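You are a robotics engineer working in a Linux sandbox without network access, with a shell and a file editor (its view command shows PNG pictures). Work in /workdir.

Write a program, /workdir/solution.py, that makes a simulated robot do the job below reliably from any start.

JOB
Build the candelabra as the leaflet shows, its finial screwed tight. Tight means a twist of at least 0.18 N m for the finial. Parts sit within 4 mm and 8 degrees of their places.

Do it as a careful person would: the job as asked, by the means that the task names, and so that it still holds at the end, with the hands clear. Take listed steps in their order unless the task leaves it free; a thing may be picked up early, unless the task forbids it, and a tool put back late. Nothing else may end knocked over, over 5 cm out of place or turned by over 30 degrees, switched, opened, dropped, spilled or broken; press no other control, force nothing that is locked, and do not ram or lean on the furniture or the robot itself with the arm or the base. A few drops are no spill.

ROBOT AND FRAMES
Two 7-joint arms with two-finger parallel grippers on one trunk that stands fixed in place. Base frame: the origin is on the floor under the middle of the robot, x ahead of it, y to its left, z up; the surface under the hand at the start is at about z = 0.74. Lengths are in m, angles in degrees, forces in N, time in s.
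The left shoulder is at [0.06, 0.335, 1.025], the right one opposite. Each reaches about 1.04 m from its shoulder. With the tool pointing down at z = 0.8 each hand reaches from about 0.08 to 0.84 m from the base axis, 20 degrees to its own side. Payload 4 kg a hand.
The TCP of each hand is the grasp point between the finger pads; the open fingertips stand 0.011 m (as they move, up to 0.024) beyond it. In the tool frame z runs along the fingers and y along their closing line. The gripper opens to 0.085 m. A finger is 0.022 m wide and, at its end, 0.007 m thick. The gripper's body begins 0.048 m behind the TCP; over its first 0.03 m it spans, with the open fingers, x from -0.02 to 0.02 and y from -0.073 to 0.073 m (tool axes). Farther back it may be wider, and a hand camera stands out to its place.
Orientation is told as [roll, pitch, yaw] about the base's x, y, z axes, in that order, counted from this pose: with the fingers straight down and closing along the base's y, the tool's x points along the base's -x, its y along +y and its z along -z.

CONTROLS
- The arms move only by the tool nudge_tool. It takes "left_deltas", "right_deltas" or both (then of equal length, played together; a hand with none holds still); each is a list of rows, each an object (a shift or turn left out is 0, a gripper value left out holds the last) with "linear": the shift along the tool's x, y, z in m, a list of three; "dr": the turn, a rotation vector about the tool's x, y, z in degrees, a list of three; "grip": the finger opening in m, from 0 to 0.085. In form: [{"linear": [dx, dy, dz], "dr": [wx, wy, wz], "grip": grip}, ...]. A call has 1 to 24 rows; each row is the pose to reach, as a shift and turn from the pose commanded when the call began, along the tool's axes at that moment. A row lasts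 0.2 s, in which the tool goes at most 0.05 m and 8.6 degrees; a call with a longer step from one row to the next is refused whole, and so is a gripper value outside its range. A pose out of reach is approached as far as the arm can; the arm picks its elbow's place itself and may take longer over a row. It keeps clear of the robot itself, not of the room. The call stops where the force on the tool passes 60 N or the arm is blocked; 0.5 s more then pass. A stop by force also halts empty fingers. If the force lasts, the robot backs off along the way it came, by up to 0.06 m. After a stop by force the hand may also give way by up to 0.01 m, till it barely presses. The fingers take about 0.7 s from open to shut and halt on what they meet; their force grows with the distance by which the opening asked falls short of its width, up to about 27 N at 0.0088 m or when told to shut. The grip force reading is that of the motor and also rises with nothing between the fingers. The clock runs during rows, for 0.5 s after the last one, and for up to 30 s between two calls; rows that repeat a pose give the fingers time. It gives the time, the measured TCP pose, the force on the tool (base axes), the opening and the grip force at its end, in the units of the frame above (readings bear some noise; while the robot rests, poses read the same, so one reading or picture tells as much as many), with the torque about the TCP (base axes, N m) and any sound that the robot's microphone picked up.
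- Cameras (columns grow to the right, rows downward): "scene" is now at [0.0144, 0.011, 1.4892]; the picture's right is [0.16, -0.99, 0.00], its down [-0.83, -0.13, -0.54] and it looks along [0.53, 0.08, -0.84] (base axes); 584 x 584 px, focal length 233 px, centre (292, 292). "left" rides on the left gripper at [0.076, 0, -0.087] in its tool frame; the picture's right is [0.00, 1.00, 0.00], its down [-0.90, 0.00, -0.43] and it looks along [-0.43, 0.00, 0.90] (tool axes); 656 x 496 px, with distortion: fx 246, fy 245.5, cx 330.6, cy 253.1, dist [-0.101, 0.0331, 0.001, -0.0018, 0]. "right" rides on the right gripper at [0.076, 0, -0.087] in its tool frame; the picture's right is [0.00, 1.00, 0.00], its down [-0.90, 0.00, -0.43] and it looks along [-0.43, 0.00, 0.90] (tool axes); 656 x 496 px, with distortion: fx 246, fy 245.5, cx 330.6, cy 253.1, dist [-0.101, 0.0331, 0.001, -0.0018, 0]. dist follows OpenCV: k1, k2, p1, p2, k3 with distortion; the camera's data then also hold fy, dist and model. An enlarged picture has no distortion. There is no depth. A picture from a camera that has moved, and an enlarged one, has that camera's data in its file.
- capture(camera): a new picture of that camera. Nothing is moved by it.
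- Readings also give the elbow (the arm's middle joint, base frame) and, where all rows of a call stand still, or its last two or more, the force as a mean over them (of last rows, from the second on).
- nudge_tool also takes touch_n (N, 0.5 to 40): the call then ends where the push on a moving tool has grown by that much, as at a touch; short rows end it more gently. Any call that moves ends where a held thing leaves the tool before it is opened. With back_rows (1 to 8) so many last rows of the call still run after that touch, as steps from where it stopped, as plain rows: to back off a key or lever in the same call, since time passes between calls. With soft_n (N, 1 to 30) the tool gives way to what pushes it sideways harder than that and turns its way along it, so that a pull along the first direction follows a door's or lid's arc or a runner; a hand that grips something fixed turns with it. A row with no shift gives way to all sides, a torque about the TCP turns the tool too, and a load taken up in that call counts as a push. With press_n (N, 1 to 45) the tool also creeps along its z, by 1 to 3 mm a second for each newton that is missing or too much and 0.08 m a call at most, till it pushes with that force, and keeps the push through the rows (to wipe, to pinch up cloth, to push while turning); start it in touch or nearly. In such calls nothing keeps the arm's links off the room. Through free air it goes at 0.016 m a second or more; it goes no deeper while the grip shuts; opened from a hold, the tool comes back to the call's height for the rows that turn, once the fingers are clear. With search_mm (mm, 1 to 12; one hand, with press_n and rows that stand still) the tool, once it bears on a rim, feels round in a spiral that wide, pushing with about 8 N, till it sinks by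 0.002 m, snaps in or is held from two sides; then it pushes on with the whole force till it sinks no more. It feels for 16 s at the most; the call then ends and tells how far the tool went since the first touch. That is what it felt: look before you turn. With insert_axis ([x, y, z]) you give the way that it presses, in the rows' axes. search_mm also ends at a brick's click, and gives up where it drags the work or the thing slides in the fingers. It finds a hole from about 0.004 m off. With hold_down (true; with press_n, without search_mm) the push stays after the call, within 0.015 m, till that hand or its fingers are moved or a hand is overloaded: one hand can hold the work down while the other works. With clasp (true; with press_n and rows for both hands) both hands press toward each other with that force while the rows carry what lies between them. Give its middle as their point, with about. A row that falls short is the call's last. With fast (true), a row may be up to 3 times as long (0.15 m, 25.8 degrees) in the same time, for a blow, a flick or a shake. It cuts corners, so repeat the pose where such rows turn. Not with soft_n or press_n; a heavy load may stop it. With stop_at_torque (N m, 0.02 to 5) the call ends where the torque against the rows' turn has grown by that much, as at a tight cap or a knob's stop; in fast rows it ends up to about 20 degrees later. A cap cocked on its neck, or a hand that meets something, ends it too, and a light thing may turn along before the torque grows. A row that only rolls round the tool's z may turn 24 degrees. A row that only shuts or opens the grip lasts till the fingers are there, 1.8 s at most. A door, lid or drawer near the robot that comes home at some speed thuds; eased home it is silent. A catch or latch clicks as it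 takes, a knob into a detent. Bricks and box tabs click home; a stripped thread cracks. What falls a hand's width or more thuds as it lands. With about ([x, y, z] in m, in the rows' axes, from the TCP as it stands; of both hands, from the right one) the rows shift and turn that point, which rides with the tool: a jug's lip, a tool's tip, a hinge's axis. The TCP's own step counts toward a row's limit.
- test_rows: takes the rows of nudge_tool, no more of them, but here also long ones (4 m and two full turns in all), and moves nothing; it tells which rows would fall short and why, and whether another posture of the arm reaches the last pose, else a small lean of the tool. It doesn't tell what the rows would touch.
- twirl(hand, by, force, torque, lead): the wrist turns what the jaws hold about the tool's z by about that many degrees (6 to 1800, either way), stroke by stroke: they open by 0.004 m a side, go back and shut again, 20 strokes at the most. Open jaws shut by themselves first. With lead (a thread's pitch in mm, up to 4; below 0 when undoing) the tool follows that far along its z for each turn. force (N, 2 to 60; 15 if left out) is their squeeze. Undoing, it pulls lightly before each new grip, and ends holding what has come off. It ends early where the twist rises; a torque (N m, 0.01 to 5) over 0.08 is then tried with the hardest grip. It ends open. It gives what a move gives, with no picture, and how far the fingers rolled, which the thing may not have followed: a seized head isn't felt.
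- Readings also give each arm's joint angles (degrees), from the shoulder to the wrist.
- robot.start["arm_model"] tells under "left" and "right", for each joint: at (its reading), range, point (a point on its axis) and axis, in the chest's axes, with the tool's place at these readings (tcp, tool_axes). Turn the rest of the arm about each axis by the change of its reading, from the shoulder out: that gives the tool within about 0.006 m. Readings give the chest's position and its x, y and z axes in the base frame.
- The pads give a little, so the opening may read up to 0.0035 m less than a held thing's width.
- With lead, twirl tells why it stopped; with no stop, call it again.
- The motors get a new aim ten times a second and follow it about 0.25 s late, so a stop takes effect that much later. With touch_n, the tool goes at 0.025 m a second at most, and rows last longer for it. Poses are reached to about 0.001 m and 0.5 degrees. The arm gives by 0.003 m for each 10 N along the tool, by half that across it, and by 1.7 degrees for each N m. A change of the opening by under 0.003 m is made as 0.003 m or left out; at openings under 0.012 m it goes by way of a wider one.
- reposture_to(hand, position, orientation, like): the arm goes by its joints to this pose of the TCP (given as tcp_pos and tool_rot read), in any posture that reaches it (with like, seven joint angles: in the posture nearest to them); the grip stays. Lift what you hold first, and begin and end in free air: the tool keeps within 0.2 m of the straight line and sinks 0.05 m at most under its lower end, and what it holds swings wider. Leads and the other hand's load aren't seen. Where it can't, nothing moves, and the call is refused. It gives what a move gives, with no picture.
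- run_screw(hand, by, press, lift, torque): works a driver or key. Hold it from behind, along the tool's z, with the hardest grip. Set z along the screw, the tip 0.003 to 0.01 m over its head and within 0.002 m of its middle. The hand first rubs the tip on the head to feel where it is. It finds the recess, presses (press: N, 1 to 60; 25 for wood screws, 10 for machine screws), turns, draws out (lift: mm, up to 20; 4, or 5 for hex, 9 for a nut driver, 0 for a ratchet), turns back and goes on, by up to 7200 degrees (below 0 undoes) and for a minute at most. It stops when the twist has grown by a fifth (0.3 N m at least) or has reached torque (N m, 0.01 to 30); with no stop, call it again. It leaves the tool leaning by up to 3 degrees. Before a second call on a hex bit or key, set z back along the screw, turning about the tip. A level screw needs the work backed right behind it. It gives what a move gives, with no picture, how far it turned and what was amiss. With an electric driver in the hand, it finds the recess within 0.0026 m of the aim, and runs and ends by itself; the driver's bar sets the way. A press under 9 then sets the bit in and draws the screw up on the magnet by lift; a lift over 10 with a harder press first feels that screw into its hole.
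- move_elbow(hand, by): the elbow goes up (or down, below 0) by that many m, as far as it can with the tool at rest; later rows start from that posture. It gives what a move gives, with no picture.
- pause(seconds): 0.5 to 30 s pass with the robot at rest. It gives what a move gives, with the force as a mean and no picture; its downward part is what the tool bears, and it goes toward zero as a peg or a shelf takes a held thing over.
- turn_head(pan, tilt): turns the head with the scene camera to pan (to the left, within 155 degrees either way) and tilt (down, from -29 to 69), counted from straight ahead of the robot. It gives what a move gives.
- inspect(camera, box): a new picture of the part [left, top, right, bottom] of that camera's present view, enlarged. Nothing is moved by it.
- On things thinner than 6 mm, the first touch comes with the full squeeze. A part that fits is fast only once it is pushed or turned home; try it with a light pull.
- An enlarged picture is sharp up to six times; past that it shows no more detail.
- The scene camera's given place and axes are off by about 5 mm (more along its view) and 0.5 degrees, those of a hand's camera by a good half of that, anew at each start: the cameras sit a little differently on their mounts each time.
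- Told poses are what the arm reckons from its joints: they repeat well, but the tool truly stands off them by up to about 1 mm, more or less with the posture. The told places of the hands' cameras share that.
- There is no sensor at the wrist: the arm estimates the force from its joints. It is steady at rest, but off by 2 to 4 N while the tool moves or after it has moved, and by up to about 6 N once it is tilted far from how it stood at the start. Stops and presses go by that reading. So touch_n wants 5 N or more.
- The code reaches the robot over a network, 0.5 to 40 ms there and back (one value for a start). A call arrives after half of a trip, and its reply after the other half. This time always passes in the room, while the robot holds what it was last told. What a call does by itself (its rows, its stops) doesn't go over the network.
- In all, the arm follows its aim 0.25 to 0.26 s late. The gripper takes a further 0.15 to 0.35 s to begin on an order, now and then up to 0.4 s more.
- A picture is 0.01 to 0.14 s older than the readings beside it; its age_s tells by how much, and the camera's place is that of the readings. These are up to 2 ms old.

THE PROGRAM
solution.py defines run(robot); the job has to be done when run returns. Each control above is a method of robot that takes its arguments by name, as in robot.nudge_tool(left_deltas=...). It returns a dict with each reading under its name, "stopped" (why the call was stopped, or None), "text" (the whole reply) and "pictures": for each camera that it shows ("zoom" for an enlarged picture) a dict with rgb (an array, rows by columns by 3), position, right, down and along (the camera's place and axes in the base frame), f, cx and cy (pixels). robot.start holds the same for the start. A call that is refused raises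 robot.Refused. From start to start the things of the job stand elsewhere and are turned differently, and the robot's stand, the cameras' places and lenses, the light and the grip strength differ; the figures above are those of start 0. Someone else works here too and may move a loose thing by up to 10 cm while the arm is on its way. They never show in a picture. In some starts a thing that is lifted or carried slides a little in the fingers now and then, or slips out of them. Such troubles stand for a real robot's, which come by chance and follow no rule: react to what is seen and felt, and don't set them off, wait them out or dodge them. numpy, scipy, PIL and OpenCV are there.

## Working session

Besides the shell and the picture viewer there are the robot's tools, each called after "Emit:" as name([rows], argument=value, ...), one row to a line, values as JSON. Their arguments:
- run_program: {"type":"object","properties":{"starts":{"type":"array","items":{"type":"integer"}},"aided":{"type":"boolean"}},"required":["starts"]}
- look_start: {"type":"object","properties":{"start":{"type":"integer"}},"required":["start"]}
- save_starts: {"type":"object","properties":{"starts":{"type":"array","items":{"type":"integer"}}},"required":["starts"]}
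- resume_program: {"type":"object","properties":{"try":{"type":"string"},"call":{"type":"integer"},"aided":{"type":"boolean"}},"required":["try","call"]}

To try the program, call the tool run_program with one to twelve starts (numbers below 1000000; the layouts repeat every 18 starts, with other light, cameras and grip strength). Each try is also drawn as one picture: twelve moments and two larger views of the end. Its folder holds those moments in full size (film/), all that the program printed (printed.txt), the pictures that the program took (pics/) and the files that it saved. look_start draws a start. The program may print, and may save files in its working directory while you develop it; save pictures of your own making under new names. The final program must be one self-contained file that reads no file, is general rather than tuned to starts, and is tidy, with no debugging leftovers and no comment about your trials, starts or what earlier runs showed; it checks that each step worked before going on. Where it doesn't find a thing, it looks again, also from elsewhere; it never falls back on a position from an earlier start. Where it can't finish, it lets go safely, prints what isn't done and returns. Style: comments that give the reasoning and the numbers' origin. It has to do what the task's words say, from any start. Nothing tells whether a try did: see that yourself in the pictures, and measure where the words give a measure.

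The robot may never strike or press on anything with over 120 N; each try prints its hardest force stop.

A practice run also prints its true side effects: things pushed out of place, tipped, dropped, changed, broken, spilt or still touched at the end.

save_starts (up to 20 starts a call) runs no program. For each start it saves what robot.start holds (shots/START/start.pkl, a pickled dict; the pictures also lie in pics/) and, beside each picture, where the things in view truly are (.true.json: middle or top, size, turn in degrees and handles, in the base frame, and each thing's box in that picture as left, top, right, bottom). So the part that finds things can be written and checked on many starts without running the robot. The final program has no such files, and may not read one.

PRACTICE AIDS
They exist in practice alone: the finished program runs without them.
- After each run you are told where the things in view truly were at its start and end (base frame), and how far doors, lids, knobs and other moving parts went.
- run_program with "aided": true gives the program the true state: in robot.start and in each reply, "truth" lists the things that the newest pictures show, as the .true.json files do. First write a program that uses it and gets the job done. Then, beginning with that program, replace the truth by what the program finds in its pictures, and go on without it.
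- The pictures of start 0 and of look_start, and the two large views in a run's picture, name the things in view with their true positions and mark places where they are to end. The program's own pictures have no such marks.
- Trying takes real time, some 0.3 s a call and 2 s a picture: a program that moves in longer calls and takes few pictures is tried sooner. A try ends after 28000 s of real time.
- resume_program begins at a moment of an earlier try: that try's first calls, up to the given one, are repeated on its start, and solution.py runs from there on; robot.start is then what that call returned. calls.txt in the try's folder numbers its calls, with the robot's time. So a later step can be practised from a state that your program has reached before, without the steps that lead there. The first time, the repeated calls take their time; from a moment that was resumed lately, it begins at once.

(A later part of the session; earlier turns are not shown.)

```bash
cd /workdir; cat dev/src/80_job.py
```

```text
# ---------------------------------------------------------------- the job

QUARTER = sorted(range(-40, 41, 10), key=abs)  # turns that cover the hub's quarter-turn symmetry


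class Job(Bench):

    def __init__(self, robot):
        super().__init__(robot)
        self.ready = False  # whether the things are found and the cameras calibrated
        self.tight = False  # whether the finial has been screwed down
        self.troubles = 0   # how many there have been since the last part went in
        self.used = []      # the spots where parts have been set down

    # -------- choosing what to do

    def reach(self, point):
        """The level distance of a point from the nearer shoulder."""
        return min(np.hypot(*(point[:2] - hand.shoulder[:2])) for hand in self.hands)

    def hub_turn(self):
        """The hub's heading at which the arms will be in easy reach and over nothing else."""
        around = cKDTree(Room([t for t in self.things if t.shape not in (FOOT, BALL, HUB, FINIAL, RACK)]).points[:, :2])

        def cost(yaw):
            cups = self.foot.T[:3, 3] + 0.112 * np.array([along(yaw + 90 * k) for k in range(4)])
            return max(0, max(map(self.reach, cups)) - 0.6) + 0.5 * max(0, 0.08 - around.query(cups[:, :2])[0].min())

        return min(range(0, 90, 5), key=cost)

    def seats(self, thing):
        """The goals at which a part can be built in: each free place, at each turn that suits it."""
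        goals = []
        for place in (p for p in self.places if p.shape is thing.shape and not p.part):
            T = pose(place.T[:3, 3], rot(Z, self.hub_turn())) if thing.shape is HUB else place.T
            spins = {ARM: (0,), HUB: range(0, 360, 90)}.get(thing.shape, ROUND)
            # Far candles first: later the arm would have to reach over the near ones.
            nearness = 3 * (1 - self.reach(T[:3, 3])) * (thing.shape is CANDLE)
            goals += [(T @ turn(Z, spin), place, nearness) for spin in spins]
        return goals

    def free_room(self, thing):
        """A function that tells how far a point (x, y) is from other things and from the table's edge."""
        tree = cKDTree(Room(self.others(thing)).points[:, :2])
        return lambda xy: min(tree.query(xy)[0], cv2.pointPolygonTest(self.table, tuple(xy), True))

    def spots(self, thing, standing):
        """Goals on free stretches of the table that are in easy reach: upright, or lying as it does now."""
        shape, room, rated = thing.shape, self.free_room(thing), []
        size = 0.02 if shape is CANDLE and standing else shape.radius
        for xy in itertools.product(np.arange(0.25, 0.72, 0.03), np.arange(-0.45, 0.46, 0.03)):
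            if (free := room(xy)) > 0.02 + min(size, 0.035):
                reach = [np.hypot(*(xy - hand.shoulder[:2])) for hand in self.hands]
                under_the_arms = np.hypot(*(xy - self.foot.middle[:2])) < 0.16 + size
                # A spot that was used before may be the reason why the part has to be moved again.
                again = sum(np.hypot(*(xy - other)) < 0.1 for other in self.used)
                rated.append((8 * max(0.06 + size - free, 0) + 3 * max(abs(min(reach) - 0.5) - 0.1, 0) + under_the_arms
                              + 0.5 * again + np.hypot(*(xy - thing.middle[:2])), max(reach) < 0.68, xy))
        chosen = []
        for cost, shared, xy in sorted(rated):  # closer together where a part can pass from hand to hand
            if all(np.hypot(*np.subtract(xy, other)) > (0.04 if shared else 0.08) for _, other in chosen):
                chosen.append((cost, xy))
        up, around = shape.upright if standing else thing.T[2, :3], Room(self.others(thing))
        goals = [(resting(shape, up, yaw, xy), None, cost) for cost, xy in chosen for yaw in ROUND]
        return [goal for goal in goals if around.distance(apply(goal[0], shape.cloud[::4])) > 0.018]

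    def twirl_strain(self, hand, axis):
        """How awkward it is for a hand to hold the finial straight over the start of the thread."""
        return hand.strain_about(hand.compose(np.r_[axis[:2], TABLE + 0.186], -Z, 0))

    def stands(self, foot, behind=None):
        """Goals for the foot at which the finial can be twirled and to which the straight way is free.

        If a part is `behind` the foot, they are 5 cm farther from it.
        """
        room, goals = self.free_room(foot), []
        for bearing in ROUND:
            for distance in np.arange(0.01, 0.2, 0.01):
                T = shifted(foot.T, distance * along(bearing))
                if room(T[:2, 3]) < 0.078:  # its radius is 0.07
                    break
                strain = min(self.twirl_strain(hand, T[:3, 3]) for hand in self.hands)
                if strain < 0.7 and (not behind or apart(T, behind.T)[0] > apart(foot.T, behind.T)[0] + 0.05):
                    goals.append((T, None, strain + 10 * distance))
        return goals

    def onward(self, thing, goals, finals):
        """Those goals on the table from which a part could go on to one of the final ones, with that cost added."""
        if not goals or not finals:
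            return []
        poses, ends = (np.array([goal[0] for goal in some]) for some in (goals, finals))
        room, costs = Room(self.others(thing)), np.full(len(goals), np.inf)
        grips = [grip for grip in grips_of(Thing(thing.shape, poses[0])) if grip.fine or finals[0][1] is None]
        for hand, grip in itertools.product(self.hands, grips):
            puts = ends @ grip.tool
            strains = hand.strain_about(puts)
            for k in np.argsort(strains)[:4]:
                if np.isfinite(strains[k]) and room.clearance(hand, puts[k], grip.width + 0.009) > 3 * MM:
                    costs = np.minimum(costs, hand.strain_about(poses @ grip.tool) + strains[k] + grip.cost)
                    break
        return [(T, None, cost + more) for (T, _, cost), more in zip(goals, costs) if np.isfinite(more)]

    def first_plan(self, thing, goals):
        """The best plan that the robot itself thinks it can follow."""
        room = Room(self.others(thing))
        for plan in itertools.islice(plans(self.hands, thing, goals, self.others(thing), self.troubles), 30):
            hand, lift = plan.hand, plan.lift(plan.pick)
            if hand.held is thing:
                there, start = [], hand.tool
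            elif there := next(Room(self.things).routes(hand, hand.tool, hand.hover(plan.pick), plan.opening), None):
                there, start = [*there, plan.pick, lift[0]], lift[1]
            else:
                log("  no way there", hand.side)
                continue
            load = apply(inverse(plan.grip.tool), thing.shape.cloud)
            carry = next(room.routes(hand, start, plan.over(plan.put), plan.grip.width, load), None)
            if carry:
                self.make_room(hand)
                if hand.can_follow([*there, start, *carry, plan.put, hand.hover(plan.put)]):
                    return plan
            if not carry: log("  no carry", hand.side)
        return None

    def plan_in(self, thing):
        return self.first_plan(thing, self.stands(thing) if thing.shape is FOOT else self.seats(thing))

    def plan_aside(self, thing):
        """Stand a part up on a free spot, or else lay it where it can be stood up."""
        return self.first_plan(thing, self.spots(thing, True)) or self.first_plan(thing, self.spots(thing, False))

    def plan_any(self, thing):
        """Build a part in; else stand it where that can be done; else lay it where it can be stood up."""
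        if plan := self.plan_in(thing):
            return plan
        upright = self.spots(thing, True)
        plan = self.first_plan(thing, self.onward(thing, upright, self.seats(thing)))
        if plan or thing.tilt < 35:
            return plan
        return self.first_plan(thing, upright) or self.first_plan(thing, self.onward(thing, self.spots(thing, False), upright))

    def in_reach(self, thing, obstacles):
        """Whether a hand could take a thing, were there only the furniture and these obstacles."""
        furniture = [t for t in self.things if t.shape in FURNITURE]
        return any(plans(self.hands, thing, [(thing.T, None, 0)], furniture + obstacles))

    def overshadowed(self):
        """The loose parts that the candelabra will stand over or in front of by the time their turn comes."""
        whole = {}
        for place in self.places:
            T = place.part.T if place.part else whole[place.base].T @ place.offset
            whole[place] = place.part or Thing(place.shape, pose(T[:3, 3], rot(Z, self.hub_turn())) if place.shape is HUB else T)
        for thing in self.loose():
            earlier = list(itertools.takewhile(lambda t: t.shape is not thing.shape, whole.values()))
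            if len(earlier) > len(self.built) and np.hypot(*(thing.middle - self.foot.middle)[:2]) < 0.35:
                # The hub's turn is sure only once the finial is on. A hand needs 75 mm to come straight down.
                overhung = len(self.built) >= 4 and any(
                    np.hypot(*(t.cloud - thing.middle)[:, :2].T).min() < 0.075 for t in earlier if t.shape is ARM)
                if overhung or (not self.in_reach(thing, earlier) and self.in_reach(thing, [])):
                    yield thing

    def with_neighbours(self, parts, planner):
        """Some parts with their planner; then, in case they are hemmed in, their neighbours, to be set aside."""
        for part in parts:
            yield part, planner
        for part in parts:
            neighbours = [t for t in self.near(part, 0.07 + part.shape.radius) if t in self.loose()]
            for thing in sorted(neighbours, key=lambda t: np.linalg.norm(t.middle - part.middle)):
                yield thing, self.plan_aside

    def choices(self, shape):
        """The things that might be taken next toward a part of this shape, and how each is to be planned for."""
        if shape is FOOT:
            yield from self.with_neighbours([self.foot], self.plan_in)
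            return
        # The parts nearest to the foot go first, before the candelabra spreads over them.
        parts = sorted(self.loose(shape), key=lambda t: np.linalg.norm(t.middle - self.foot.middle))
        for thing in self.overshadowed():
            yield from self.with_neighbours([thing], self.plan_aside)
            if len(self.built) == 1:
                yield from self.with_neighbours([self.foot], lambda foot: self.first_plan(foot, self.stands(foot, thing)))
        yield from self.with_neighbours(parts, self.plan_any)

    # -------- taking and setting down

    def grasp(self, plan, planner):
        """Look at a thing from just above and close the fingers on it. Returns the plan that was followed."""
        thing, looked = plan.thing, False
        for _ in range(5):
            hand, hover = plan.hand, plan.hand.hover(plan.pick)
            log("plan", thing.shape.name, hand.side, "tilt", round(angle(plan.pick[:3, 2], -Z)), round(angle(plan.put[:3, 2], -Z)), "roll", round(hand.roll(plan.pick)), round(hand.roll(plan.put)), "open", round(plan.opening, 3), round(plan.release, 3), "cost", round(plan.cost, 2), "to", np.round(plan.goal[:3, 3], 3), bool(plan.place), "rise", round(plan.rise[2], 3))
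            distance, degrees = apart(hand.tool, hover)
            if looked and distance < 0.035 and degrees < 32:
                break
            self.travel(hand, hover, plan.opening)
            before = thing.T
            self.close_look(hand, thing)
            distance, degrees = apart(before, thing.T)
            if not looked or distance > 2 * MM or degrees > 3:  # else the plan has been borne out
                plan, looked = planner(thing), True
            if plan is None:
                raise Trouble(f"the {thing.shape.name} can't be taken as it lies")
        else:
            raise Trouble(f"no grip on the {thing.shape.name} bears a closer look")
        hand.move([hover, backed(plan.pick, 0.05)], 0.025, plan.opening)
        hand.move([plan.pick], 0.005, touch_n=8)
        hand.set_fingers(0)
        log("  gripped", hand.opening, posture_text(hand))
        if not hand.grips(plan.grip.width):
            hand.set_fingers(plan.opening)
            raise Trouble(f"the fingers didn't close on the {thing.shape.name}")
        return plan

    def take(self, plan):
        """Lift a thing that has been grasped, and bring it to its goal."""
        hand, plan.thing.setbacks = plan.hand, 0
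        hand.held, hand.grip, hand.hold = plan.thing, plan.grip, inverse(plan.grip.tool)
        up, back = plan.lift(hand.tool)
        hand.move([up], 0.008)
        hand.move([back], 0.02)
        self.deliver(plan)

    def shift_foot(self, plan):
        """The foot is so heavy that the arm gives by 8 mm. It is raised just clear and set down in one move."""
        hand, by, up = plan.hand, (plan.goal - self.foot.T)[:3, 3] * (1, 1, 0), 0.014 * Z
        path = [shifted(hand.tool, shift) for shift in (0, up, up + by, by)]
        try:
            hand.play(steps(path, max(4 * MM, (np.linalg.norm(by) + 0.03) / 20), 8))
        finally:
            self.foot.T = pose(np.r_[(hand.tool @ inverse(plan.grip.tool))[:2, 3], TABLE])
            self.let_go(hand, plan.release)
        self.measure(hand.look(self.foot.cloud), self.foot)

    def lower(self, hand, goal, entry):
        """Bring the held part down onto a goal until it touches, slowly at the mouth and at the seat."""
        put, up = goal @ inverse(hand.hold), goal[:3, 2] if entry else Z
        hand.move([shifted(put, up * (entry + 0.02)), shifted(put, up * (entry + 4 * MM))], 0.015)
        log("  above", np.round((hand.tool[:3, 3] - put[:3, 3]) * 1e3, 1))
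        # The arm stops 0.25 s late and is 3.3 N/mm stiff: at 1 mm a row it adds 4 N to the 6 N of the touch.
        mouth = np.arange(entry + 2.5 * MM, max(entry - 5 * MM, 3 * MM), -1.5 * MM)
        shaft = np.arange(entry - 8 * MM, 4 * MM, -4 * MM)
        heights = np.r_[mouth, shaft, np.arange(3 * MM, -2.1 * MM, -1 * MM)]
        stopped = hand.play([shifted(put, up * h) for h in heights], touch_n=6)
        log("  lowered", np.round((hand.tool[:3, 3] - put[:3, 3]) * 1e3, 1), stopped and stopped[30:62], hand.readings[hand.side + "_wrist_force"], posture_text(hand))
        self.check_hold(hand)

    @staticmethod
    def check_hold(hand):
        if not hand.grips(hand.grip.width):
            raise Trouble(f"the {hand.held.shape.name} has slipped in the fingers")

    @staticmethod
    def let_go(hand, opening):
        """Open the fingers and draw them back; the part stays where it was held."""
        hand.held = None
        hand.set_fingers(opening)
        hand.move([backed(hand.tool, 0.03), hand.hover(hand.tool)], 0.02)

    @staticmethod
    def nearest_turn(thing, goal):
        """A round part fits at any turn about its axis: keep the one it has."""
        if thing.shape is ARM:
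            return goal
        return pose(goal[:3, 3], swing(thing.T[:3, 2], goal[:3, 2]) @ thing.T[:3, :3])
< truncated lines 266-321 >
... in self.places if p.shape is ARM and p.part]
        best = 0, None
        for degrees in sorted(range(-180, 180, 4), key=abs) if arms else ():
            def moved(x):
                return shifted(hub.T, (x[0], x[1], 0)) @ turn(Z, degrees + x[2])

            x, quality = fit(ARM, [v for v in views for _ in arms],
                             lambda x: [inverse(v.T) @ moved(x) @ arm for v in views for arm in arms], np.array([MM, MM, 3]))
            best = max(best, (quality, moved(x)), key=lambda f: f[0])
            if quality > 0.45:
                break
        log("  turn", round(best[0], 2), arms and round(apart(best[1], hub.T)[1], 1))
        if best[0] < 0.3:
            return self.measure(views[0], hub, QUARTER)
        move = best[1] @ inverse(hub.T)
        for thing in self.built[1:]:
            thing.T = move @ thing.T

    def insert(self, plan):
        """Lower the held part into its place, and ease it in if it catches. If that fails, lift it out again."""
        hand, thing, place = plan.hand, plan.thing, plan.place
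        goal = self.nearest_turn(thing, place.T)
        up = goal[:3, 2]
        # The finial comes to rest on the start of the thread, 7.5 mm above its seat.
        home = 7.5 * MM if thing.shape is FINIAL else 0
        mouth = place.entry - home - 6 * MM  # higher than this, the part hasn't entered

        def height():
            self.check_hold(hand)
            return (thing.T - goal)[2, 3] - home

        self.lower(hand, goal, place.entry)
        caught = height() > 8 * MM
        for radius in (0, 1.5 * MM, 2.5 * MM, 0):
            before = height()
            if before < 1 * MM:
                break
            # Rocking about its axis frees a peg that has wedged; circling finds a hole from its rim.
            circling = radius * (before > mouth)
            swings = [shifted(turn(up, 2 * np.sin(k * np.pi / 3), thing.T[:3, 3]) @ hand.tool, circling * along(30 * k))
                      for k in range(1, 13 if circling else 6)]
            hand.press(swings + [hand.tool] * 2, -up, 6)
            log("  ROCKED", radius, np.round((thing.T - goal)[:3, 3] * 1e3, 1))
            if 1 * MM < height() < mouth:
                # 9 N is about half of what tips the candelabra when it bears on a cup.
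                hand.press([hand.tool] * int(np.clip(height() / MM, 6, 24)), -up, 9)
                log("  PRESSED", np.round((thing.T - goal)[:3, 3] * 1e3, 1))
        out = shifted(hand.tool, up * (mouth + 0.021 - height()))
        entered = height() < 2.5 * MM and np.hypot(*(thing.T - goal)[:2, 3]) < 4 * MM
        if entered and caught and thing.shape is ARM:  # it may have swivelled in the fingers instead of going in
            entered = self.in_hand(hand, hand.look(thing.cloud)) and height() < 8 * MM
            log("  after rocking", round(height() * 1e3, 1))
        if not entered:
            thing.setbacks += 1
            log("  SETBACK")
            return hand.move([out], 0.008)
        place.part = thing
        if thing.shape is FINIAL:
            return self.screw(hand)
        self.let_go(hand, plan.release)
        self.confirm(hand.look(cube(thing.middle, 0.7 * thing.shape.radius)), place)

    def screw(self, hand):
        """Twirl the finial down its six turns of 1.25 mm, and tighten it.

        The twist that the arm reckons is off by up to 0.15 N m. So a stop at 0.3 counts as the seat
        only if it comes again at once, and a last stroke to 0.45 makes sure of the 0.18 asked for.
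        """
        hub, finial = self.places[2].part, self.places[3]
        hand.held = None
        for _ in range(7):
            reply = hand.call("twirl", hand=hand.side, by=1800, force=20, torque=0.3, lead=1.25)
            log("TWIRL", reply.get("fingers rolled"), reply["stopped"], np.round(hand.tool[:3, 3], 4))
            if reply["stopped"] and "torque" not in reply["stopped"]:
                break
            if reply["stopped"] and abs(reply["fingers rolled"]) < 45:
                reply = hand.call("twirl", hand=hand.side, by=90, force=20, torque=0.45, lead=1.25)
                log("TWIRL last", reply.get("fingers rolled"), reply["stopped"], reply["text"].split("strokes")[1][:150].replace("\n", " "))
                self.tight = True
                break
        self.let_go(hand, 0.044)
        view = hand.look(cube(finial.part.middle, 0.045))
        self.measure(view, hub, QUARTER)  # the finial may have dragged it round
        self.confirm(view, finial)
        if not self.tight:
            raise Trouble("the finial isn't tight")

    def screw_again(self):
        """Bring the open fingers down round a finial that stands on the rod, and screw on."""
        finial = self.places[3].part
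        hand = min(self.hands, key=lambda hand: self.twirl_strain(hand, finial.middle))
        self.travel(hand, hand.hover(hand.compose(finial.middle + 0.013 * Z, -Z, 0)), 0.044)
        self.measure(hand.look(cube(finial.middle, 0.045)), self.places[2].part)
        grip = hand.compose(np.r_[self.foot.middle[:2], finial.T[2, 3] + 0.043], -Z, 0)
        hand.move([backed(grip, 0.04), grip], 0.005, touch_n=8)
        self.screw(hand)

    # -------- checking what is built

    def sighting(self, views, place):
        """The pose at which pictures show a place's part, or None, and whether it is seated."""
        shape = place.shape
        others = skins([t for t in self.built if t is not place.part])
        goal = self.nearest_turn(place.part, place.T) if place.part else place.T
        spin = 15 if shape in (BALL, FINIAL, HUB) else 2
        T, quality = fit_pose(shape, views, goal, spread((2.5, 2.5, 1.5), (1.5, 1.5, spin)), others=others, tries=16,
                              enough=shape.good)
        for height in place.entry * np.array([0.5, 1]) if quality < 0.7 * shape.good else ():
            perched = fit_pose(shape, views, shifted(goal, Z * height), spread(4, (8, 8, spin)), others=others, tries=10,
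                               enough=shape.good)
            if perched[1] - 0.1 > quality:  # a freer fit always finds a little more
                T, quality = perched[0], perched[1] - 0.1
        off = apply(T, shape.centre) - apply(goal, shape.centre)
        log("  seated", shape.name, np.round(off * 1e3, 1), round(angle(T[:3, 2], goal[:3, 2]), 1), "q", round(quality, 2), "" if place.part else "(empty)")
        keep(views[0], [(shape, T)], "seated_" + shape.name, others)
        if quality < 0.7 * shape.good:  # at an empty place, chance edges give up to half of a good fit
            return None, False
        # A seated arm droops by 1.3 mm. A part can't be beside its seat and as low, so the height tells most.
        seated = off[2] < (2 if shape is ARM else 3) * MM and np.linalg.norm(off) < 7 * MM and angle(T[:3, 2], goal[:3, 2]) < 7
        return (goal if seated and shape is not ARM else T), seated

    def confirm(self, view, place):
        """Check a part that has just gone in. It stays on the record till an audit says otherwise."""
        T, seated = self.sighting([view], place)
        if not seated:
            raise Trouble(f"the {place.shape.name} isn't seen sitting in its place")
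        place.part.T = T

    def record(self, place, T, seated):
        """Note what was seen at a place. A part that is there but askew counts as loose, and is returned in a list."""
        thing, place.part = place.part or Thing(place.shape, T), None
        self.things = self.others(thing)
        if place.shape is FINIAL and not seated:
            self.tight = False
        if T is None:
            return []
        threaded = place.shape is FINIAL and angle(T[:3, 2], Z) < 7 and np.hypot(*(T - place.T)[:2, 3]) < 3 * MM
        thing.T, place.part = T, thing if seated or threaded else None
        self.things.append(thing)
        return [] if place.part else [thing]

    def look_down(self, point, half, distance, slant, rolls):
        """Views of a point from above and from several sides."""
        hand, views = self.nearer_hand(point), []
        for roll in rolls:
            self.travel(hand, self.viewpoint(hand, point, distance, roll, (slant, 0)), FULL)
            views.append(hand.look(cube(point, half)))
        return views

    def audit(self):
        """Look the candelabra over and bring the record up to date. Returns the parts that sit on it askew."""
        views = self.look_down(self.foot.T[:3, 3] + 0.17 * Z, (0.11, 0.11, 0.08), 0.27, 0.17, (-50, 50))
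        self.measure(views[0], self.foot)
        if self.places[2].part:
            self.measure_turn(views)
        askew = []
        for place in self.places[:0:-1]:
            # What bears a seated part is seated itself.
            if place.part and not any(p.part for p in self.places if p.base is place or p is place.cover):
                T, seated = self.sighting(views, place)
                if not seated:  # nothing comes off the record on one look
                    middle = apply(place.T, place.shape.centre)
                    T, seated = self.sighting(self.look_down(middle, place.shape.radius, 0.2, 0.4, (80, -80)), place)
                askew += self.record(place, T, seated)
        for place in self.places[1:]:  # a part that slipped from the fingers may have dropped into its place
            if not place.part and place.shape is self.wanted() and not askew:
                askew += self.record(place, *self.sighting(views, place))
        return askew

    # -------- the course of the work

    def prepare(self):
        for hand in self.hands:
            hand.untangle()
        self.survey()
        self.sweep()
        if FOOT in self.missing():
            raise Trouble("the foot isn't to be found")
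        self.places[0].part = self.foot or self.loose(FOOT)[0]
        feet = [self.calibrate(hand) for hand in self.hands[::-1]]
        self.head_error = (np.mean(feet, axis=0) - self.foot.T[:3, 3]) * (1, 1, 0)
        for thing in self.things:
            thing.T = shifted(thing.T, self.head_error)
        self.foot.T = pose(np.mean(feet, axis=0))
        self.table = self.table + self.head_error[:2].astype(np.float32)
        self.ready = True

    def wanted(self):
        """The shape that has to be handled next, if any."""
        if len(self.built) == 1 and min(self.twirl_strain(hand, self.foot.middle) for hand in self.hands) > 0.9:
            return FOOT
        return next((p.shape for p in self.places if not p.part or (p.shape is FINIAL and not self.tight)), None)

    def advance(self):
        """Take one part one stage further."""
        shape = self.wanted()
        for hand in self.hands:
            hand.untangle()
        if hand := self.holder:
            thing = hand.held
            plan = (thing.shape is shape and thing.setbacks < 3 and self.plan_in(thing)) or self.plan_aside(thing)
            if not plan:
                raise Trouble(f"the {thing.shape.name} can't be put anywhere")
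            return self.deliver(plan)
        if self.places[3].part and not self.tight:
            return self.screw_again()
        for thing, planner in self.choices(shape):
            if plan := planner(thing):
                return (self.shift_foot if thing is self.foot else self.take)(self.grasp(plan, planner))
        doubtful = [thing for thing in self.loose(shape) if not thing.examined]
        if not doubtful:
            raise Trouble(f"no {shape.name} is to be found" if shape in self.missing() else f"no {shape.name} can be taken")
        for thing in doubtful:  # from afar it may only have seemed hemmed in
            hand = self.nearer_hand(thing.middle)
            self.travel(hand, self.viewpoint(hand, thing.middle, 0.22, slant=(0.4, 0)), FULL)
            self.close_look(hand, thing)

    def draw_back(self, hand):
        """Get a hand, and what it still holds, out from between the things."""
        if hand.held:
            hand.set_fingers(0)
            if hand.opening < 4 * MM:  # the part has fallen out
                hand.held = None
        room = Room(self.others(hand.held))
        if hand.held:
            hand.move([shifted(hand.tool, room.rise(hand.held))], 0.008)
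        if room.clearance(hand, hand.tool, hand.opening) < 0.02:
            hand.move([backed(hand.tool, 0.05)], 0.01)
        hand.untangle()

    def recover(self):
        """Bring the hands clear, and find out anew where everything is."""
        for hand in self.hands:
            with contextlib.suppress(Trouble):  # as far as it gets; the next move plans from there
                self.draw_back(hand)
        view = self.head_view()
        self.find_fixtures(view)
        unseen = self.find_parts(view, self.audit())
        if (hand := self.holder) and (plan := self.plan_aside(hand.held)):
            self.deliver(plan)
        if not self.holder:
            self.sweep([thing.middle for thing in unseen])

    def leave(self, hand):
        """Set down what a hand still holds, on a free spot or else straight below, and park the hand."""
        with contextlib.suppress(Trouble):
            if hand.held and (plan := self.plan_aside(hand.held)):
                self.deliver(plan)
        with contextlib.suppress(Trouble):
            if hand.held:
                drop = hand.held.cloud[:, 2].min() - TABLE + 2 * MM
                hand.play(steps([hand.tool, shifted(hand.tool, -drop * Z)], 3 * MM, 8), touch_n=6)
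                self.let_go(hand, min(hand.opening + 0.012, FULL))
            self.travel(hand, hand.park)

    def build(self):
        """Work on until a last look finds all built, or until fifteen steps in a row have added nothing."""
        best = idle = 0
        troubled = done = False
        while idle < 15 and not done:
            if self.ready and not troubled and not self.holder: checkpoint(self)
            try:
                if not self.ready:
                    self.prepare()
                elif troubled:
                    self.recover()
                troubled = False
                if self.wanted():
                    self.advance()
                else:
                    self.audit()
                    done = not self.wanted()
            except Trouble as trouble:
                print("Looking again:", trouble)
                log("TROUBLE", trouble)
                troubled = True
                self.troubles += 1
            idle += 1
            if len(self.built) > best:
                best, idle, self.troubles = len(self.built), 0, 0
        for hand in sorted(self.hands, key=lambda hand: hand is not self.holder):
            self.leave(hand)
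        undone = [f"place the {p.shape.name}" for p in self.places if not p.part] + ["tighten the finial"] * (not self.tight)
        print("Not done: " + ", ".join(undone or ["the last check"]) + "." if not done else "The candelabra is built.")


def run(robot):
    Job(robot).build()
```

```bash
cd /workdir; sed -n 262,325p dev/src/80_job.py; cat dev/src/95_dev.py
```

```text
        """A round part fits at any turn about its axis: keep the one it has."""
        if thing.shape is ARM:
            return goal
        return pose(goal[:3, 3], swing(thing.T[:3, 2], goal[:3, 2]) @ thing.T[:3, :3])

    def deliver(self, plan):
        """Carry the held part to its goal, and aim by one picture that shows them both."""
        hand, thing, place = plan.hand, plan.thing, plan.place
        self.travel(hand, plan.over(plan.put))
        target = place.base.part.cloud if place else apply(plan.goal, thing.shape.cloud)
        view = hand.look(np.r_[thing.cloud, target])
        seen = self.in_hand(hand, view)
        distance, degrees = apart(inverse(hand.hold), plan.grip.tool)
        if distance > 5 * MM or degrees > 6 or (place and not present_grip(hand).fine):
            log("  SLID", round(distance * 1e3, 1), round(degrees, 1))
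            return  # it has slid too far for this plan's clearances
        if place is None:
            keep(view, [(thing.shape, thing.T)], "down_" + thing.shape.name)
            self.set_down(plan, seen)
        elif seen:
            self.measure(view, place.base.part)
            self.insert(plan)
        else:
            thing.setbacks += 2

    def set_down(self, plan, seen):
        """If the part wasn't seen in the fingers, it may hang lower, and the table is felt for from higher up."""
        hand, thing = plan.hand, plan.thing
        goal = self.nearest_turn(thing, plan.goal)
        self.lower(hand, goal, 0 if seen else 0.02)
        if seen and (thing.T - goal)[2, 3] > 8 * MM:
            raise Trouble(f"something is in the way where the {thing.shape.name} was to be set down")
        self.let_go(hand, plan.release)
        self.used.append(thing.middle[:2])

    # -------- building in

    def measure(self, view, base, turns=None):
        """Fit a built part, and carry the rest of the candelabra along. A hub is tried at `turns`, if given."""
        others = skins([t for t in self.built if t is not base] + [hand.held for hand in self.hands if hand.held])
        # Foot and hub stand level at known heights; an arm hangs in its socket with some play.
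        sigma = spread((3, 3, 0.3), (0.4, 0.4, 2)) if base.shape is ARM else spread((3, 3, 0.01), (0.01, 0.01, 3 if turns else 0.01))
        T, quality = max((fit_pose(base.shape, [view], base.T @ turn(Z, degrees), sigma, others=others, tries=10, enough=0.5)
                          for degrees in turns or (0,)), key=lambda f: f[1])
        log("  base", base.shape.name, np.round((T - base.T)[:3, 3] * 1e3, 1), round(apart(T, base.T)[1], 1), "at", np.round(T[:3, 3], 4), "q", round(quality, 2))
        keep(view, [(base.shape, T)] + [(h.held.shape, h.held.T) for h in self.hands if h.held], "over_" + base.shape.name, others)
        if quality < 0.3:
            raise Trouble(f"the {base.shape.name} isn't where it was")
        if base.shape is ARM:
            move, riders = T @ inverse(base.T), [p.part for p in self.places[1:] if p.part and p.base.part is base]
        else:
            move, riders = pose((T - base.T)[:3, 3] * (1, 1, 0)), self.built
        for thing in riders:
            thing.T = move @ thing.T
        base.T = T

    def measure_turn(self, views):
        """Find how the hub is turned: by its arms, which show that far better, or else by its sockets."""
        hub = self.places[2].part
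        arms = [p.offset for p in self.places if p.shape is ARM and p.part]
        best = 0, None
        for degrees in sorted(range(-180, 180, 4), key=abs) if arms else ():
            def moved(x):
                return shifted(hub.T, (x[0], x[1], 0)) @ turn(Z, degrees + x[2])


import time, pickle, traceback
LOG = open("log.txt", "w")
KEPT = [0]
CLOCK = [None]
def log(*a):
    print(f"[{CLOCK[0].hands[0].readings['time'] if CLOCK[0] else 0:.0f} {time.process_time():.0f}]", *a, file=LOG, flush=True)
def keep(view, items, name, others=None):
    if name == "before": return
    KEPT[0] += 1
    im = view.rgb[:, :, ::-1]; im = np.clip(im * max(1, 110 / im.mean()), 0, 255).astype("u1").copy()
    for shape, T in items:
        C = inverse(view.T) @ T
        i, n, o = contour(shape, C, None if others is None else apply(inverse(view.T), others)); s = apply(C, shape.points[i]); k = view.shows(s)
        for p, oo in zip(view.project(s)[k], o[k]): cv2.circle(im, (int(p[0] * 8), int(p[1] * 8)), 6, (0, 255, 0) if oo else (255, 255, 0), -1, cv2.LINE_AA, 3)
    cv2.imwrite(f"k{KEPT[0]:03d}_{name}.jpg", im)
    d = dict(view.__dict__); d.pop("level"); d["rgb"] = view.rgb.astype("f2")
    pickle.dump((d, [(s.name, T) for s, T in items], [(t.shape.name, t.T) for t in CLOCK[0].things]), open(f"k{KEPT[0]:03d}_{name}.pkl", "wb"))
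    log("    kept", KEPT[0], name)
def keep_pair(views, guess, T, hand):
    truth = min((t for t in TRUTH[0] if "candle arm" in t["name"]), key=lambda t: np.linalg.norm(t["centre"] - apply(T, ARM.centre)), default=None)
    keep(views[0], [(ARM, T), (ARM, guess)], "pairA"); keep(views[1], [(ARM, T)], "pairB")
    if truth:
        pickle.dump((truth, hand.grip.fine), open(f"k{KEPT[0]:03d}_truth.pkl", "wb"))
        log("    truth", np.round((apply(T, ARM.centre) - truth["centre"]) * 1e3, 1), round(angle(T[:3, 2], Z), 1), truth["tilt"])
TRUTH = [[]]
def posture_text(hand):
    T = hand.tool
    return f"q {hand.readings[hand.side + '_joint angles']} roll {hand.roll(T):.0f} elbow off {np.round(hand.readings[hand.side + '_elbow'] - hand.links(T[:3, 3], T[:3, 2])[1], 2)}"
_init = Bench.__init__
def _hooked(self, robot):
    _init(self, robot); CLOCK[0] = self
Bench.__init__ = _hooked
class Counter:
    def __init__(s, r): s.r, s.n, s.start, s.Refused = r, 0, r.start, r.Refused
    def __getattr__(s, name):
        def f(**k):
            s.n += 1
            r = getattr(s.r, name)(**k)
            if name == "inspect" and r.get("truth"): TRUTH[0] = r["truth"] + (TRUTH[0] if k["camera"] == "scene" else [])
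            return r
        return f
def checkpoint(job):
    n = job.robot.n
    st = dict(things=[(t.shape.name, t.T) for t in job.things], places=[job.things.index(p.part) if p.part else None for p in job.places],
              table=job.table, head=job.head_error, corr=[h.correction for h in job.hands], readings={k: v for k, v in job.hands[0].readings.items() if k.startswith(("left", "right", "time"))}, n=n)
    pickle.dump(st, open(f"state{n}.pkl", "wb")); log("CHECKPOINT", n)
STATE = None
#STATE
if STATE:
    def _prepare(job):
        import base64
        st = pickle.loads(base64.b64decode(STATE)); S = {s.name: s for s in KIT}
        job.things = [Thing(S[n], T) for n, T in st["things"]]
        for p, i in zip(job.places, st["places"]): p.part = None if i is None else job.things[i]
        if job.places[2].part:
            job.foot.T = pose(np.r_[job.foot.T[:2, 3], TABLE]); H = job.places[2].part; H.T = pose(np.r_[H.T[:2, 3], .85], rot(Z, heading(H.T[:3, 0])))
        job.tight = bool(job.places[3].part); job.ready = True
        job.table, job.head_error = st["table"], st["head"]
        job.head = View.__new__(View); job.head.T = shifted(camera_pose(job.lens), job.head_error)
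        for h, c in zip(job.hands, st["corr"]): h.correction = c
    Job.prepare = _prepare
_run = run
def run(robot):
    robot = Counter(robot)
    if STATE:
        import base64
        st = pickle.loads(base64.b64decode(STATE)); robot.start = dict(robot.start, **st["readings"]); robot.n = st["n"]
    try: _run(robot)
    except Exception:
        log(traceback.format_exc()); print(traceback.format_exc()[-400:])
```

```bash
cd /workdir; cat dev/src/50_hand.py; cat dev/lg.sh; ls runs | tail -10
```

```text
# ---------------------------------------------------------------- moving a hand

class Trouble(Exception):
    """A step didn't go as planned; the state of the work has to be looked at anew."""


def between(A, B, share):
    turned = Rotation.from_rotvec(share * rotation_vector(A[:3, :3].T @ B[:3, :3]), degrees=True)
    return pose(A[:3, 3] + share * (B[:3, 3] - A[:3, 3]), A[:3, :3] @ turned.as_matrix())


def apart(A, B):
    """The distance and the angle between two poses."""
    return np.linalg.norm(A[:3, 3] - B[:3, 3]), np.linalg.norm(rotation_vector(A[:3, :3].T @ B[:3, :3]))


def steps(path, metres, degrees):
    """Evenly spaced poses along a path, without its first one."""
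    lengths = [max(np.divide(apart(A, B), (metres, degrees))) for A, B in zip(path, path[1:])]
    marks = np.r_[0, np.cumsum(lengths)]
    places = np.interp(np.linspace(0, marks[-1], max(2, 1 + int(np.ceil(marks[-1]))))[1:], marks, range(len(path)))
    legs = np.minimum(places.astype(int), len(path) - 2)
    return [between(path[i], path[i + 1], place - i) for i, place in zip(legs, places)]


def backed(T, distance):
    return shifted(T, -distance * T[:3, 2])


HOVER = 0.09  # from this far back along the tool the hand's camera sees a part past the fingers


class Hand:
    """One arm with its gripper and camera."""

    # The links, from the robot's arm model: upper arm, forearm, wrist to TCP.
    UPPER, FORE, WRIST = 0.4208, 0.3144, 0.3095
    NEAREST, FARTHEST = 0.27, 0.718  # shoulder to wrist, with the elbow bent by 140 and 25 degrees
    PARKED = [-68, 27, 0, 59, 0, 94, 0]  # the joints' angles at the parking pose

    def __init__(self, robot, readings, side):
        self.robot, self.readings, self.side = robot, readings, side
        self.sign = 1 if side == "left" else -1
        self.shoulder = np.array([0.06, 0.335 * self.sign, 1.025])
        # High at its own side, the arm is out of the head camera's view of the table.
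        self.park = self.compose(np.array([0.25, 0.8 * self.sign, 1.12]), -Z, 0)
        self.correction = np.eye(4)
        self.lens = robot.capture(camera=side)["pictures"][side]
        self.mount = inverse(self.tool) @ camera_pose(self.lens)
        self.held = self.hold = None  # the thing in the fingers and its pose in the tool frame
        self.grip = None              # the grip that it was taken with

    @property
    def tool(self):
        angles = Rotation.from_euler("xyz", self.readings[self.side + "_tool_rot"], degrees=True)
        return pose(self.readings[self.side + "_tcp_pos"], angles.as_matrix() @ DOWN)

    @property
    def opening(self):
        return float(np.clip(self.readings[self.side + "_gripper_width"], 0, FULL))

    @property
    def joints(self):
        return self.readings[self.side + "_joint angles"]

    def call(self, control, **arguments):
        try:
            reply = getattr(self.robot, control)(**arguments)
        except self.robot.Refused as refusal:
            raise Trouble(f"{control} was refused: {refusal}") from refusal
        self.readings.update(reply)
        if self.held:
            self.held.T = self.tool @ self.hold
        return reply

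    def nudge(self, rows, **options):
        """Returns why the robot stopped, if it did."""
        return self.call("nudge_tool", **{self.side + "_deltas": rows}, **options)["stopped"]

    def links(self, position, z):
        """Shoulder-to-wrist distance, elbow, wrist, and the elbow's outward direction, with the elbow up."""
        wrist = position - self.WRIST * z
        span = np.linalg.norm(wrist - self.shoulder, axis=-1, keepdims=True)
        out = (wrist - self.shoulder) / span
        lean = Z + 0.05 * self.sign * Y
        up = unit(lean - (out @ lean)[..., None] * out)
        ahead = np.minimum((span ** 2 + self.UPPER ** 2 - self.FORE ** 2) / (2 * span), self.UPPER)
        return span[..., 0], self.shoulder + ahead * out + np.sqrt(self.UPPER ** 2 - ahead ** 2) * up, wrist, up

    def roll(self, T):
        """The last joint's angle for tool poses: 0 with the camera on the side away from the elbow."""
        _, elbow, wrist, _ = self.links(T[..., :3, 3], T[..., :3, 2])
        forearm = np.einsum("...ij,...i->...j", T[..., :3, :3], wrist - elbow)
        return np.degrees(np.arctan2(forearm[..., 1], forearm[..., 0]))

    def compose(self, position, z, roll):
        """The tool pose with this position, direction and last joint's angle."""
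        _, elbow, wrist, _ = self.links(position, z)
        y = rot(z, -roll) @ unit(np.cross(z, wrist - elbow))
        return pose(position, np.c_[np.cross(y, z), y, z])

    def strain(self, T):
        """How awkward tool poses are for the arm: 0 is easy, infinite is out of its range."""
        z = T[..., :3, 2]
        span, elbow, wrist, up = self.links(T[..., :3, 3], z)
        forearm = unit(wrist - elbow)
        bend = np.degrees(np.arccos(np.clip(np.sum(forearm * z, axis=-1), -1, 1)))
        hinges = np.sum(unit(np.cross(up, forearm)) * unit(np.cross(forearm, z)), axis=-1)
        twist = np.degrees(np.arccos(np.clip(hinges, -1, 1)))
        tilt = np.degrees(np.arccos(np.clip(-z[..., 2], -1, 1)))
        stoop = np.degrees(np.arcsin(np.sum(unit(elbow - self.shoulder) * unit((wrist - self.shoulder) * (1, 1, 0)), axis=-1)))
        across = np.linalg.norm(wrist - self.shoulder * (1, -1, 1), axis=-1)
        # Each goes from 0 where it begins to matter to 1 at its limit. The joints end at 117 degrees
        # (bend) and 175 (roll). A straight wrist is singular, and so is an upright upper arm. The
        # wrist needs room to draw back without meeting the trunk or the other shoulder.
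        shares = np.clip([(span - 0.68) / (self.FARTHEST - 0.68), (0.33 - span) / (0.33 - self.NEAREST),
                          (bend - 95) / 16, (40 - bend) / 22, (twist - 55) / 35, (15 - stoop) / 25,
                          (abs(self.roll(T)) - 110) / 50, tilt / 63,
                          (0.24 - wrist[..., 0]) / 0.1, (0.36 - across) / 0.1], 0, None)
        return np.where(shares.max(0) < 1, np.sum(shares ** 2, axis=0), np.inf)

    def strain_about(self, T, heights=0.05):
        """The worst strain of tool poses, of those above them, and of those drawn back from them."""
        above, back = T.copy(), T.copy()
        above[..., 2, 3] += heights
        back[..., :3, 3] -= 0.05 * T[..., :3, 2]
        return np.max([self.strain(t) for t in (T, above, back)], axis=0)

    def hover(self, T):
        """The pose from which a grip is approached and to which it is left: as far back as the arm allows."""
        return next((backed(T, d) for d in (HOVER, 0.07) if np.isfinite(self.strain(backed(T, d)))), backed(T, 0.05))

    def within_reach(self, position, z):
        """The position, drawn in toward the shoulder or pushed out from it if the arm needs that."""
        offset = position - self.WRIST * z - self.shoulder
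        level = np.hypot(*offset[:2])
        limits = np.sqrt(np.maximum(np.array([self.NEAREST + 0.03, self.FARTHEST - 0.015]) ** 2 - offset[2] ** 2, 0.04))
        return position + (np.clip(level, *limits) - level) * unit(offset * (1, 1, 0))

    def route(self, A, B, height):
        """Poses from A to B by way of a height.

        The wrist goes round the shoulder, not past it, where the arm would flip over. The last
        joint turns evenly, so it stays off its stop.
        """
        ends = []
        for T in (A, B):
            offset = T[:3, 3] - self.WRIST * T[:3, 2] - self.shoulder
            ends.append(np.r_[np.hypot(*offset[:2]), heading(offset), max(T[2, 3], height), self.roll(T), T[:3, 2]])
        if apart(A, self.tool)[1] < 0.01:  # near half a turn, only the joint's reading tells which way it is wound
            ends[0][3] -= 360 * round((self.sign * self.joints[6] + ends[0][3]) / 360)
        path = [A]
        for level, bearing, top, roll, *z in np.linspace(*ends, 2 + int(max(abs(ends[1] - ends[0]) / (0.05, 6, 0.05, 15, *[0.15] * 3)))):
            z = unit(z)
            position = np.r_[(self.shoulder + level * along(bearing) + self.WRIST * z)[:2], top]
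            path.append(self.compose(self.within_reach(position, z), z, roll))
        return path + [B]

    def rows(self, poses):
        """The robot reads a row's turn literally, so past half a turn it has to go on counting."""
        start, turned, rows = inverse(self.tool), np.zeros(3), []
        for T in poses:
            least = rotation_vector(start @ T)
            turned = min((least + whole * unit(least) for whole in (0, -360, 360)), key=lambda v: np.linalg.norm(v - turned))
            rows.append({"linear": (start @ T)[:3, 3].tolist(), "dr": turned.tolist()})
        return rows

    def play(self, poses, grip=None, **options):
        """One row for each pose; returns why the robot stopped, if it did."""
        for first in range(0, len(poses), 21):  # 21 rows of 8 degrees stay under half a turn
            lead = steps([self.tool, poses[first]], 0.048, 8.4)
            rows = self.rows(lead[:4] + poses[first + 1:first + 21])
            if len(lead) > 4:
                return "the arm fell short of its way"
            if grip is not None:
                rows[0]["grip"] = float(grip)
            if stopped := self.nudge(rows, **options):
                return stopped
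        return None

    def move(self, path, pace=None, grip=None, **options):
        """Follow a path through free air, at so many metres a row or else with a row for each pose."""
        stopped = self.play(steps([self.tool, *path], pace, 8) if pace else path, grip, **options)
        distance, degrees = apart(self.tool, path[-1])
        # Rows count from the pose last commanded, which after a push may lie some mm off the measured one.
        if not stopped and distance < 0.015 and degrees < 8 and (distance > 3 * MM or degrees > 2):
            log("  correcting", np.round((self.tool - path[-1])[:3, 3] * 1e3, 1), round(degrees, 1))
            stopped = self.play([path[-1]], **options)
            distance, degrees = apart(self.tool, path[-1])
        if stopped or distance > 5 * MM or degrees > 3:
            log("  miss", np.round((self.tool - path[-1])[:3, 3] * 1e3, 1), round(degrees, 1), posture_text(self))
            raise Trouble(f"the {self.side} hand didn't arrive: {stopped or 'it fell short'}")

    def press(self, poses, direction, force):
        """Go through some poses while creeping on in a direction with a set force."""
        return self.nudge(self.rows(poses), press_n=force, insert_axis=(direction @ self.tool[:3, :3]).tolist())

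    def set_fingers(self, opening):
        self.nudge([{"grip": float(opening)}])

    def grips(self, width):
        """Whether the shut fingers stand at a part's width. The pads give, so they read up to 3.5 mm too little."""
        return -4.5 * MM < self.opening - width < 3 * MM

    def can_follow(self, path):
        """The robot's own word on a path from where the tool is."""
        metres, degrees = 0.1, 25
        while len(poses := steps([self.tool, *path], metres, degrees)) > 24:
            metres, degrees = 1.2 * metres, 1.2 * degrees
        try:
            reply = self.robot.test_rows(**{self.side + "_deltas": self.rows(poses)})
        except self.robot.Refused:
            return False
        if reply.get(self.side + " hand would fall short"): log("    why", self.side, len(poses), "(" + str(reply.get(self.side + " hand would fall short")).split("(", 1)[-1][:110].replace("(1 is at the shoulder)", ""))
        return not reply.get(self.side + " hand would fall short")

    def untangle(self):
        """The elbow drifts aside with every move, so it is raised again. A flipped or wound-up arm parks by its joints."""
        def elbow_astray():
            return np.linalg.norm(self.readings[self.side + "_elbow"] - self.links(self.tool[:3, 3], self.tool[:3, 2])[1])

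        if elbow_astray() > 0.07:
            log("  ELBOW", posture_text(self))
            self.call("move_elbow", hand=self.side, by=0.3)
            log("     to", posture_text(self))
        if elbow_astray() > 0.15 or np.any(np.abs(self.joints) > (130, 126, 120, 145, 130, 117, 174)):
            log("  UNTANGLE", posture_text(self))
            self.play(steps([self.tool, shifted(self.tool, Z * max(0.01, self.park[2, 3] - self.tool[2, 3]))], 0.03, 8))
            angles = Rotation.from_matrix(self.park[:3, :3] @ DOWN).as_euler("xyz", degrees=True)
            self.call("reposture_to", hand=self.side, position=self.park[:3, 3].tolist(), orientation=angles.tolist(),
                      like=self.PARKED)

    def look(self, points):
        """An enlarged picture that just holds some points."""
        self.call("pause", seconds=0.5)  # a picture is up to 0.14 s old, and the arm has only just come to rest
        seen = apply(inverse(self.tool @ self.mount @ self.correction), points)
        flat = np.clip(seen[:, :2] / np.maximum(seen[:, 2:], 0.02), -1.2, 1.2)
        square = np.sum(flat ** 2, axis=1, keepdims=True)
        k1, k2 = self.lens["dist"][:2]
        pixels = self.lens["f"] * flat * (1 + k1 * square + k2 * square ** 2) + (self.lens["cx"], self.lens["cy"])
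        size = np.array(self.lens["rgb"].shape[1::-1])
        low = np.clip(pixels.min(0) - 12, 0, size - 60)
        high = np.clip(pixels.max(0) + 12, low + 50, size - 1)
        picture = self.robot.inspect(camera=self.side, box=[int(v) for v in (*low, *high)])["pictures"]["zoom"]
        return View(picture, self.correction, self.tool, finger_boxes(self.opening))
#!/bin/sh
# lg.sh RUN : condensed log
grep -v -E "kept|CHECKPOINT|  above" /workdir/runs/$1/log.txt | sed -E 's/ q \[[^]]*\]//; s/ elbow off.*//; s/ +/ /g; s/the force on the tool changed by/touch/; s/\[ /[/g; s/^\[([0-9]+) [0-9]+\]/\1/' | cut -c1-${2:-150}
030_start45
030_start46
031_start45
031_start47
031_start48
031_start49
031_start50
031_start51
031_start52
031_start53
```

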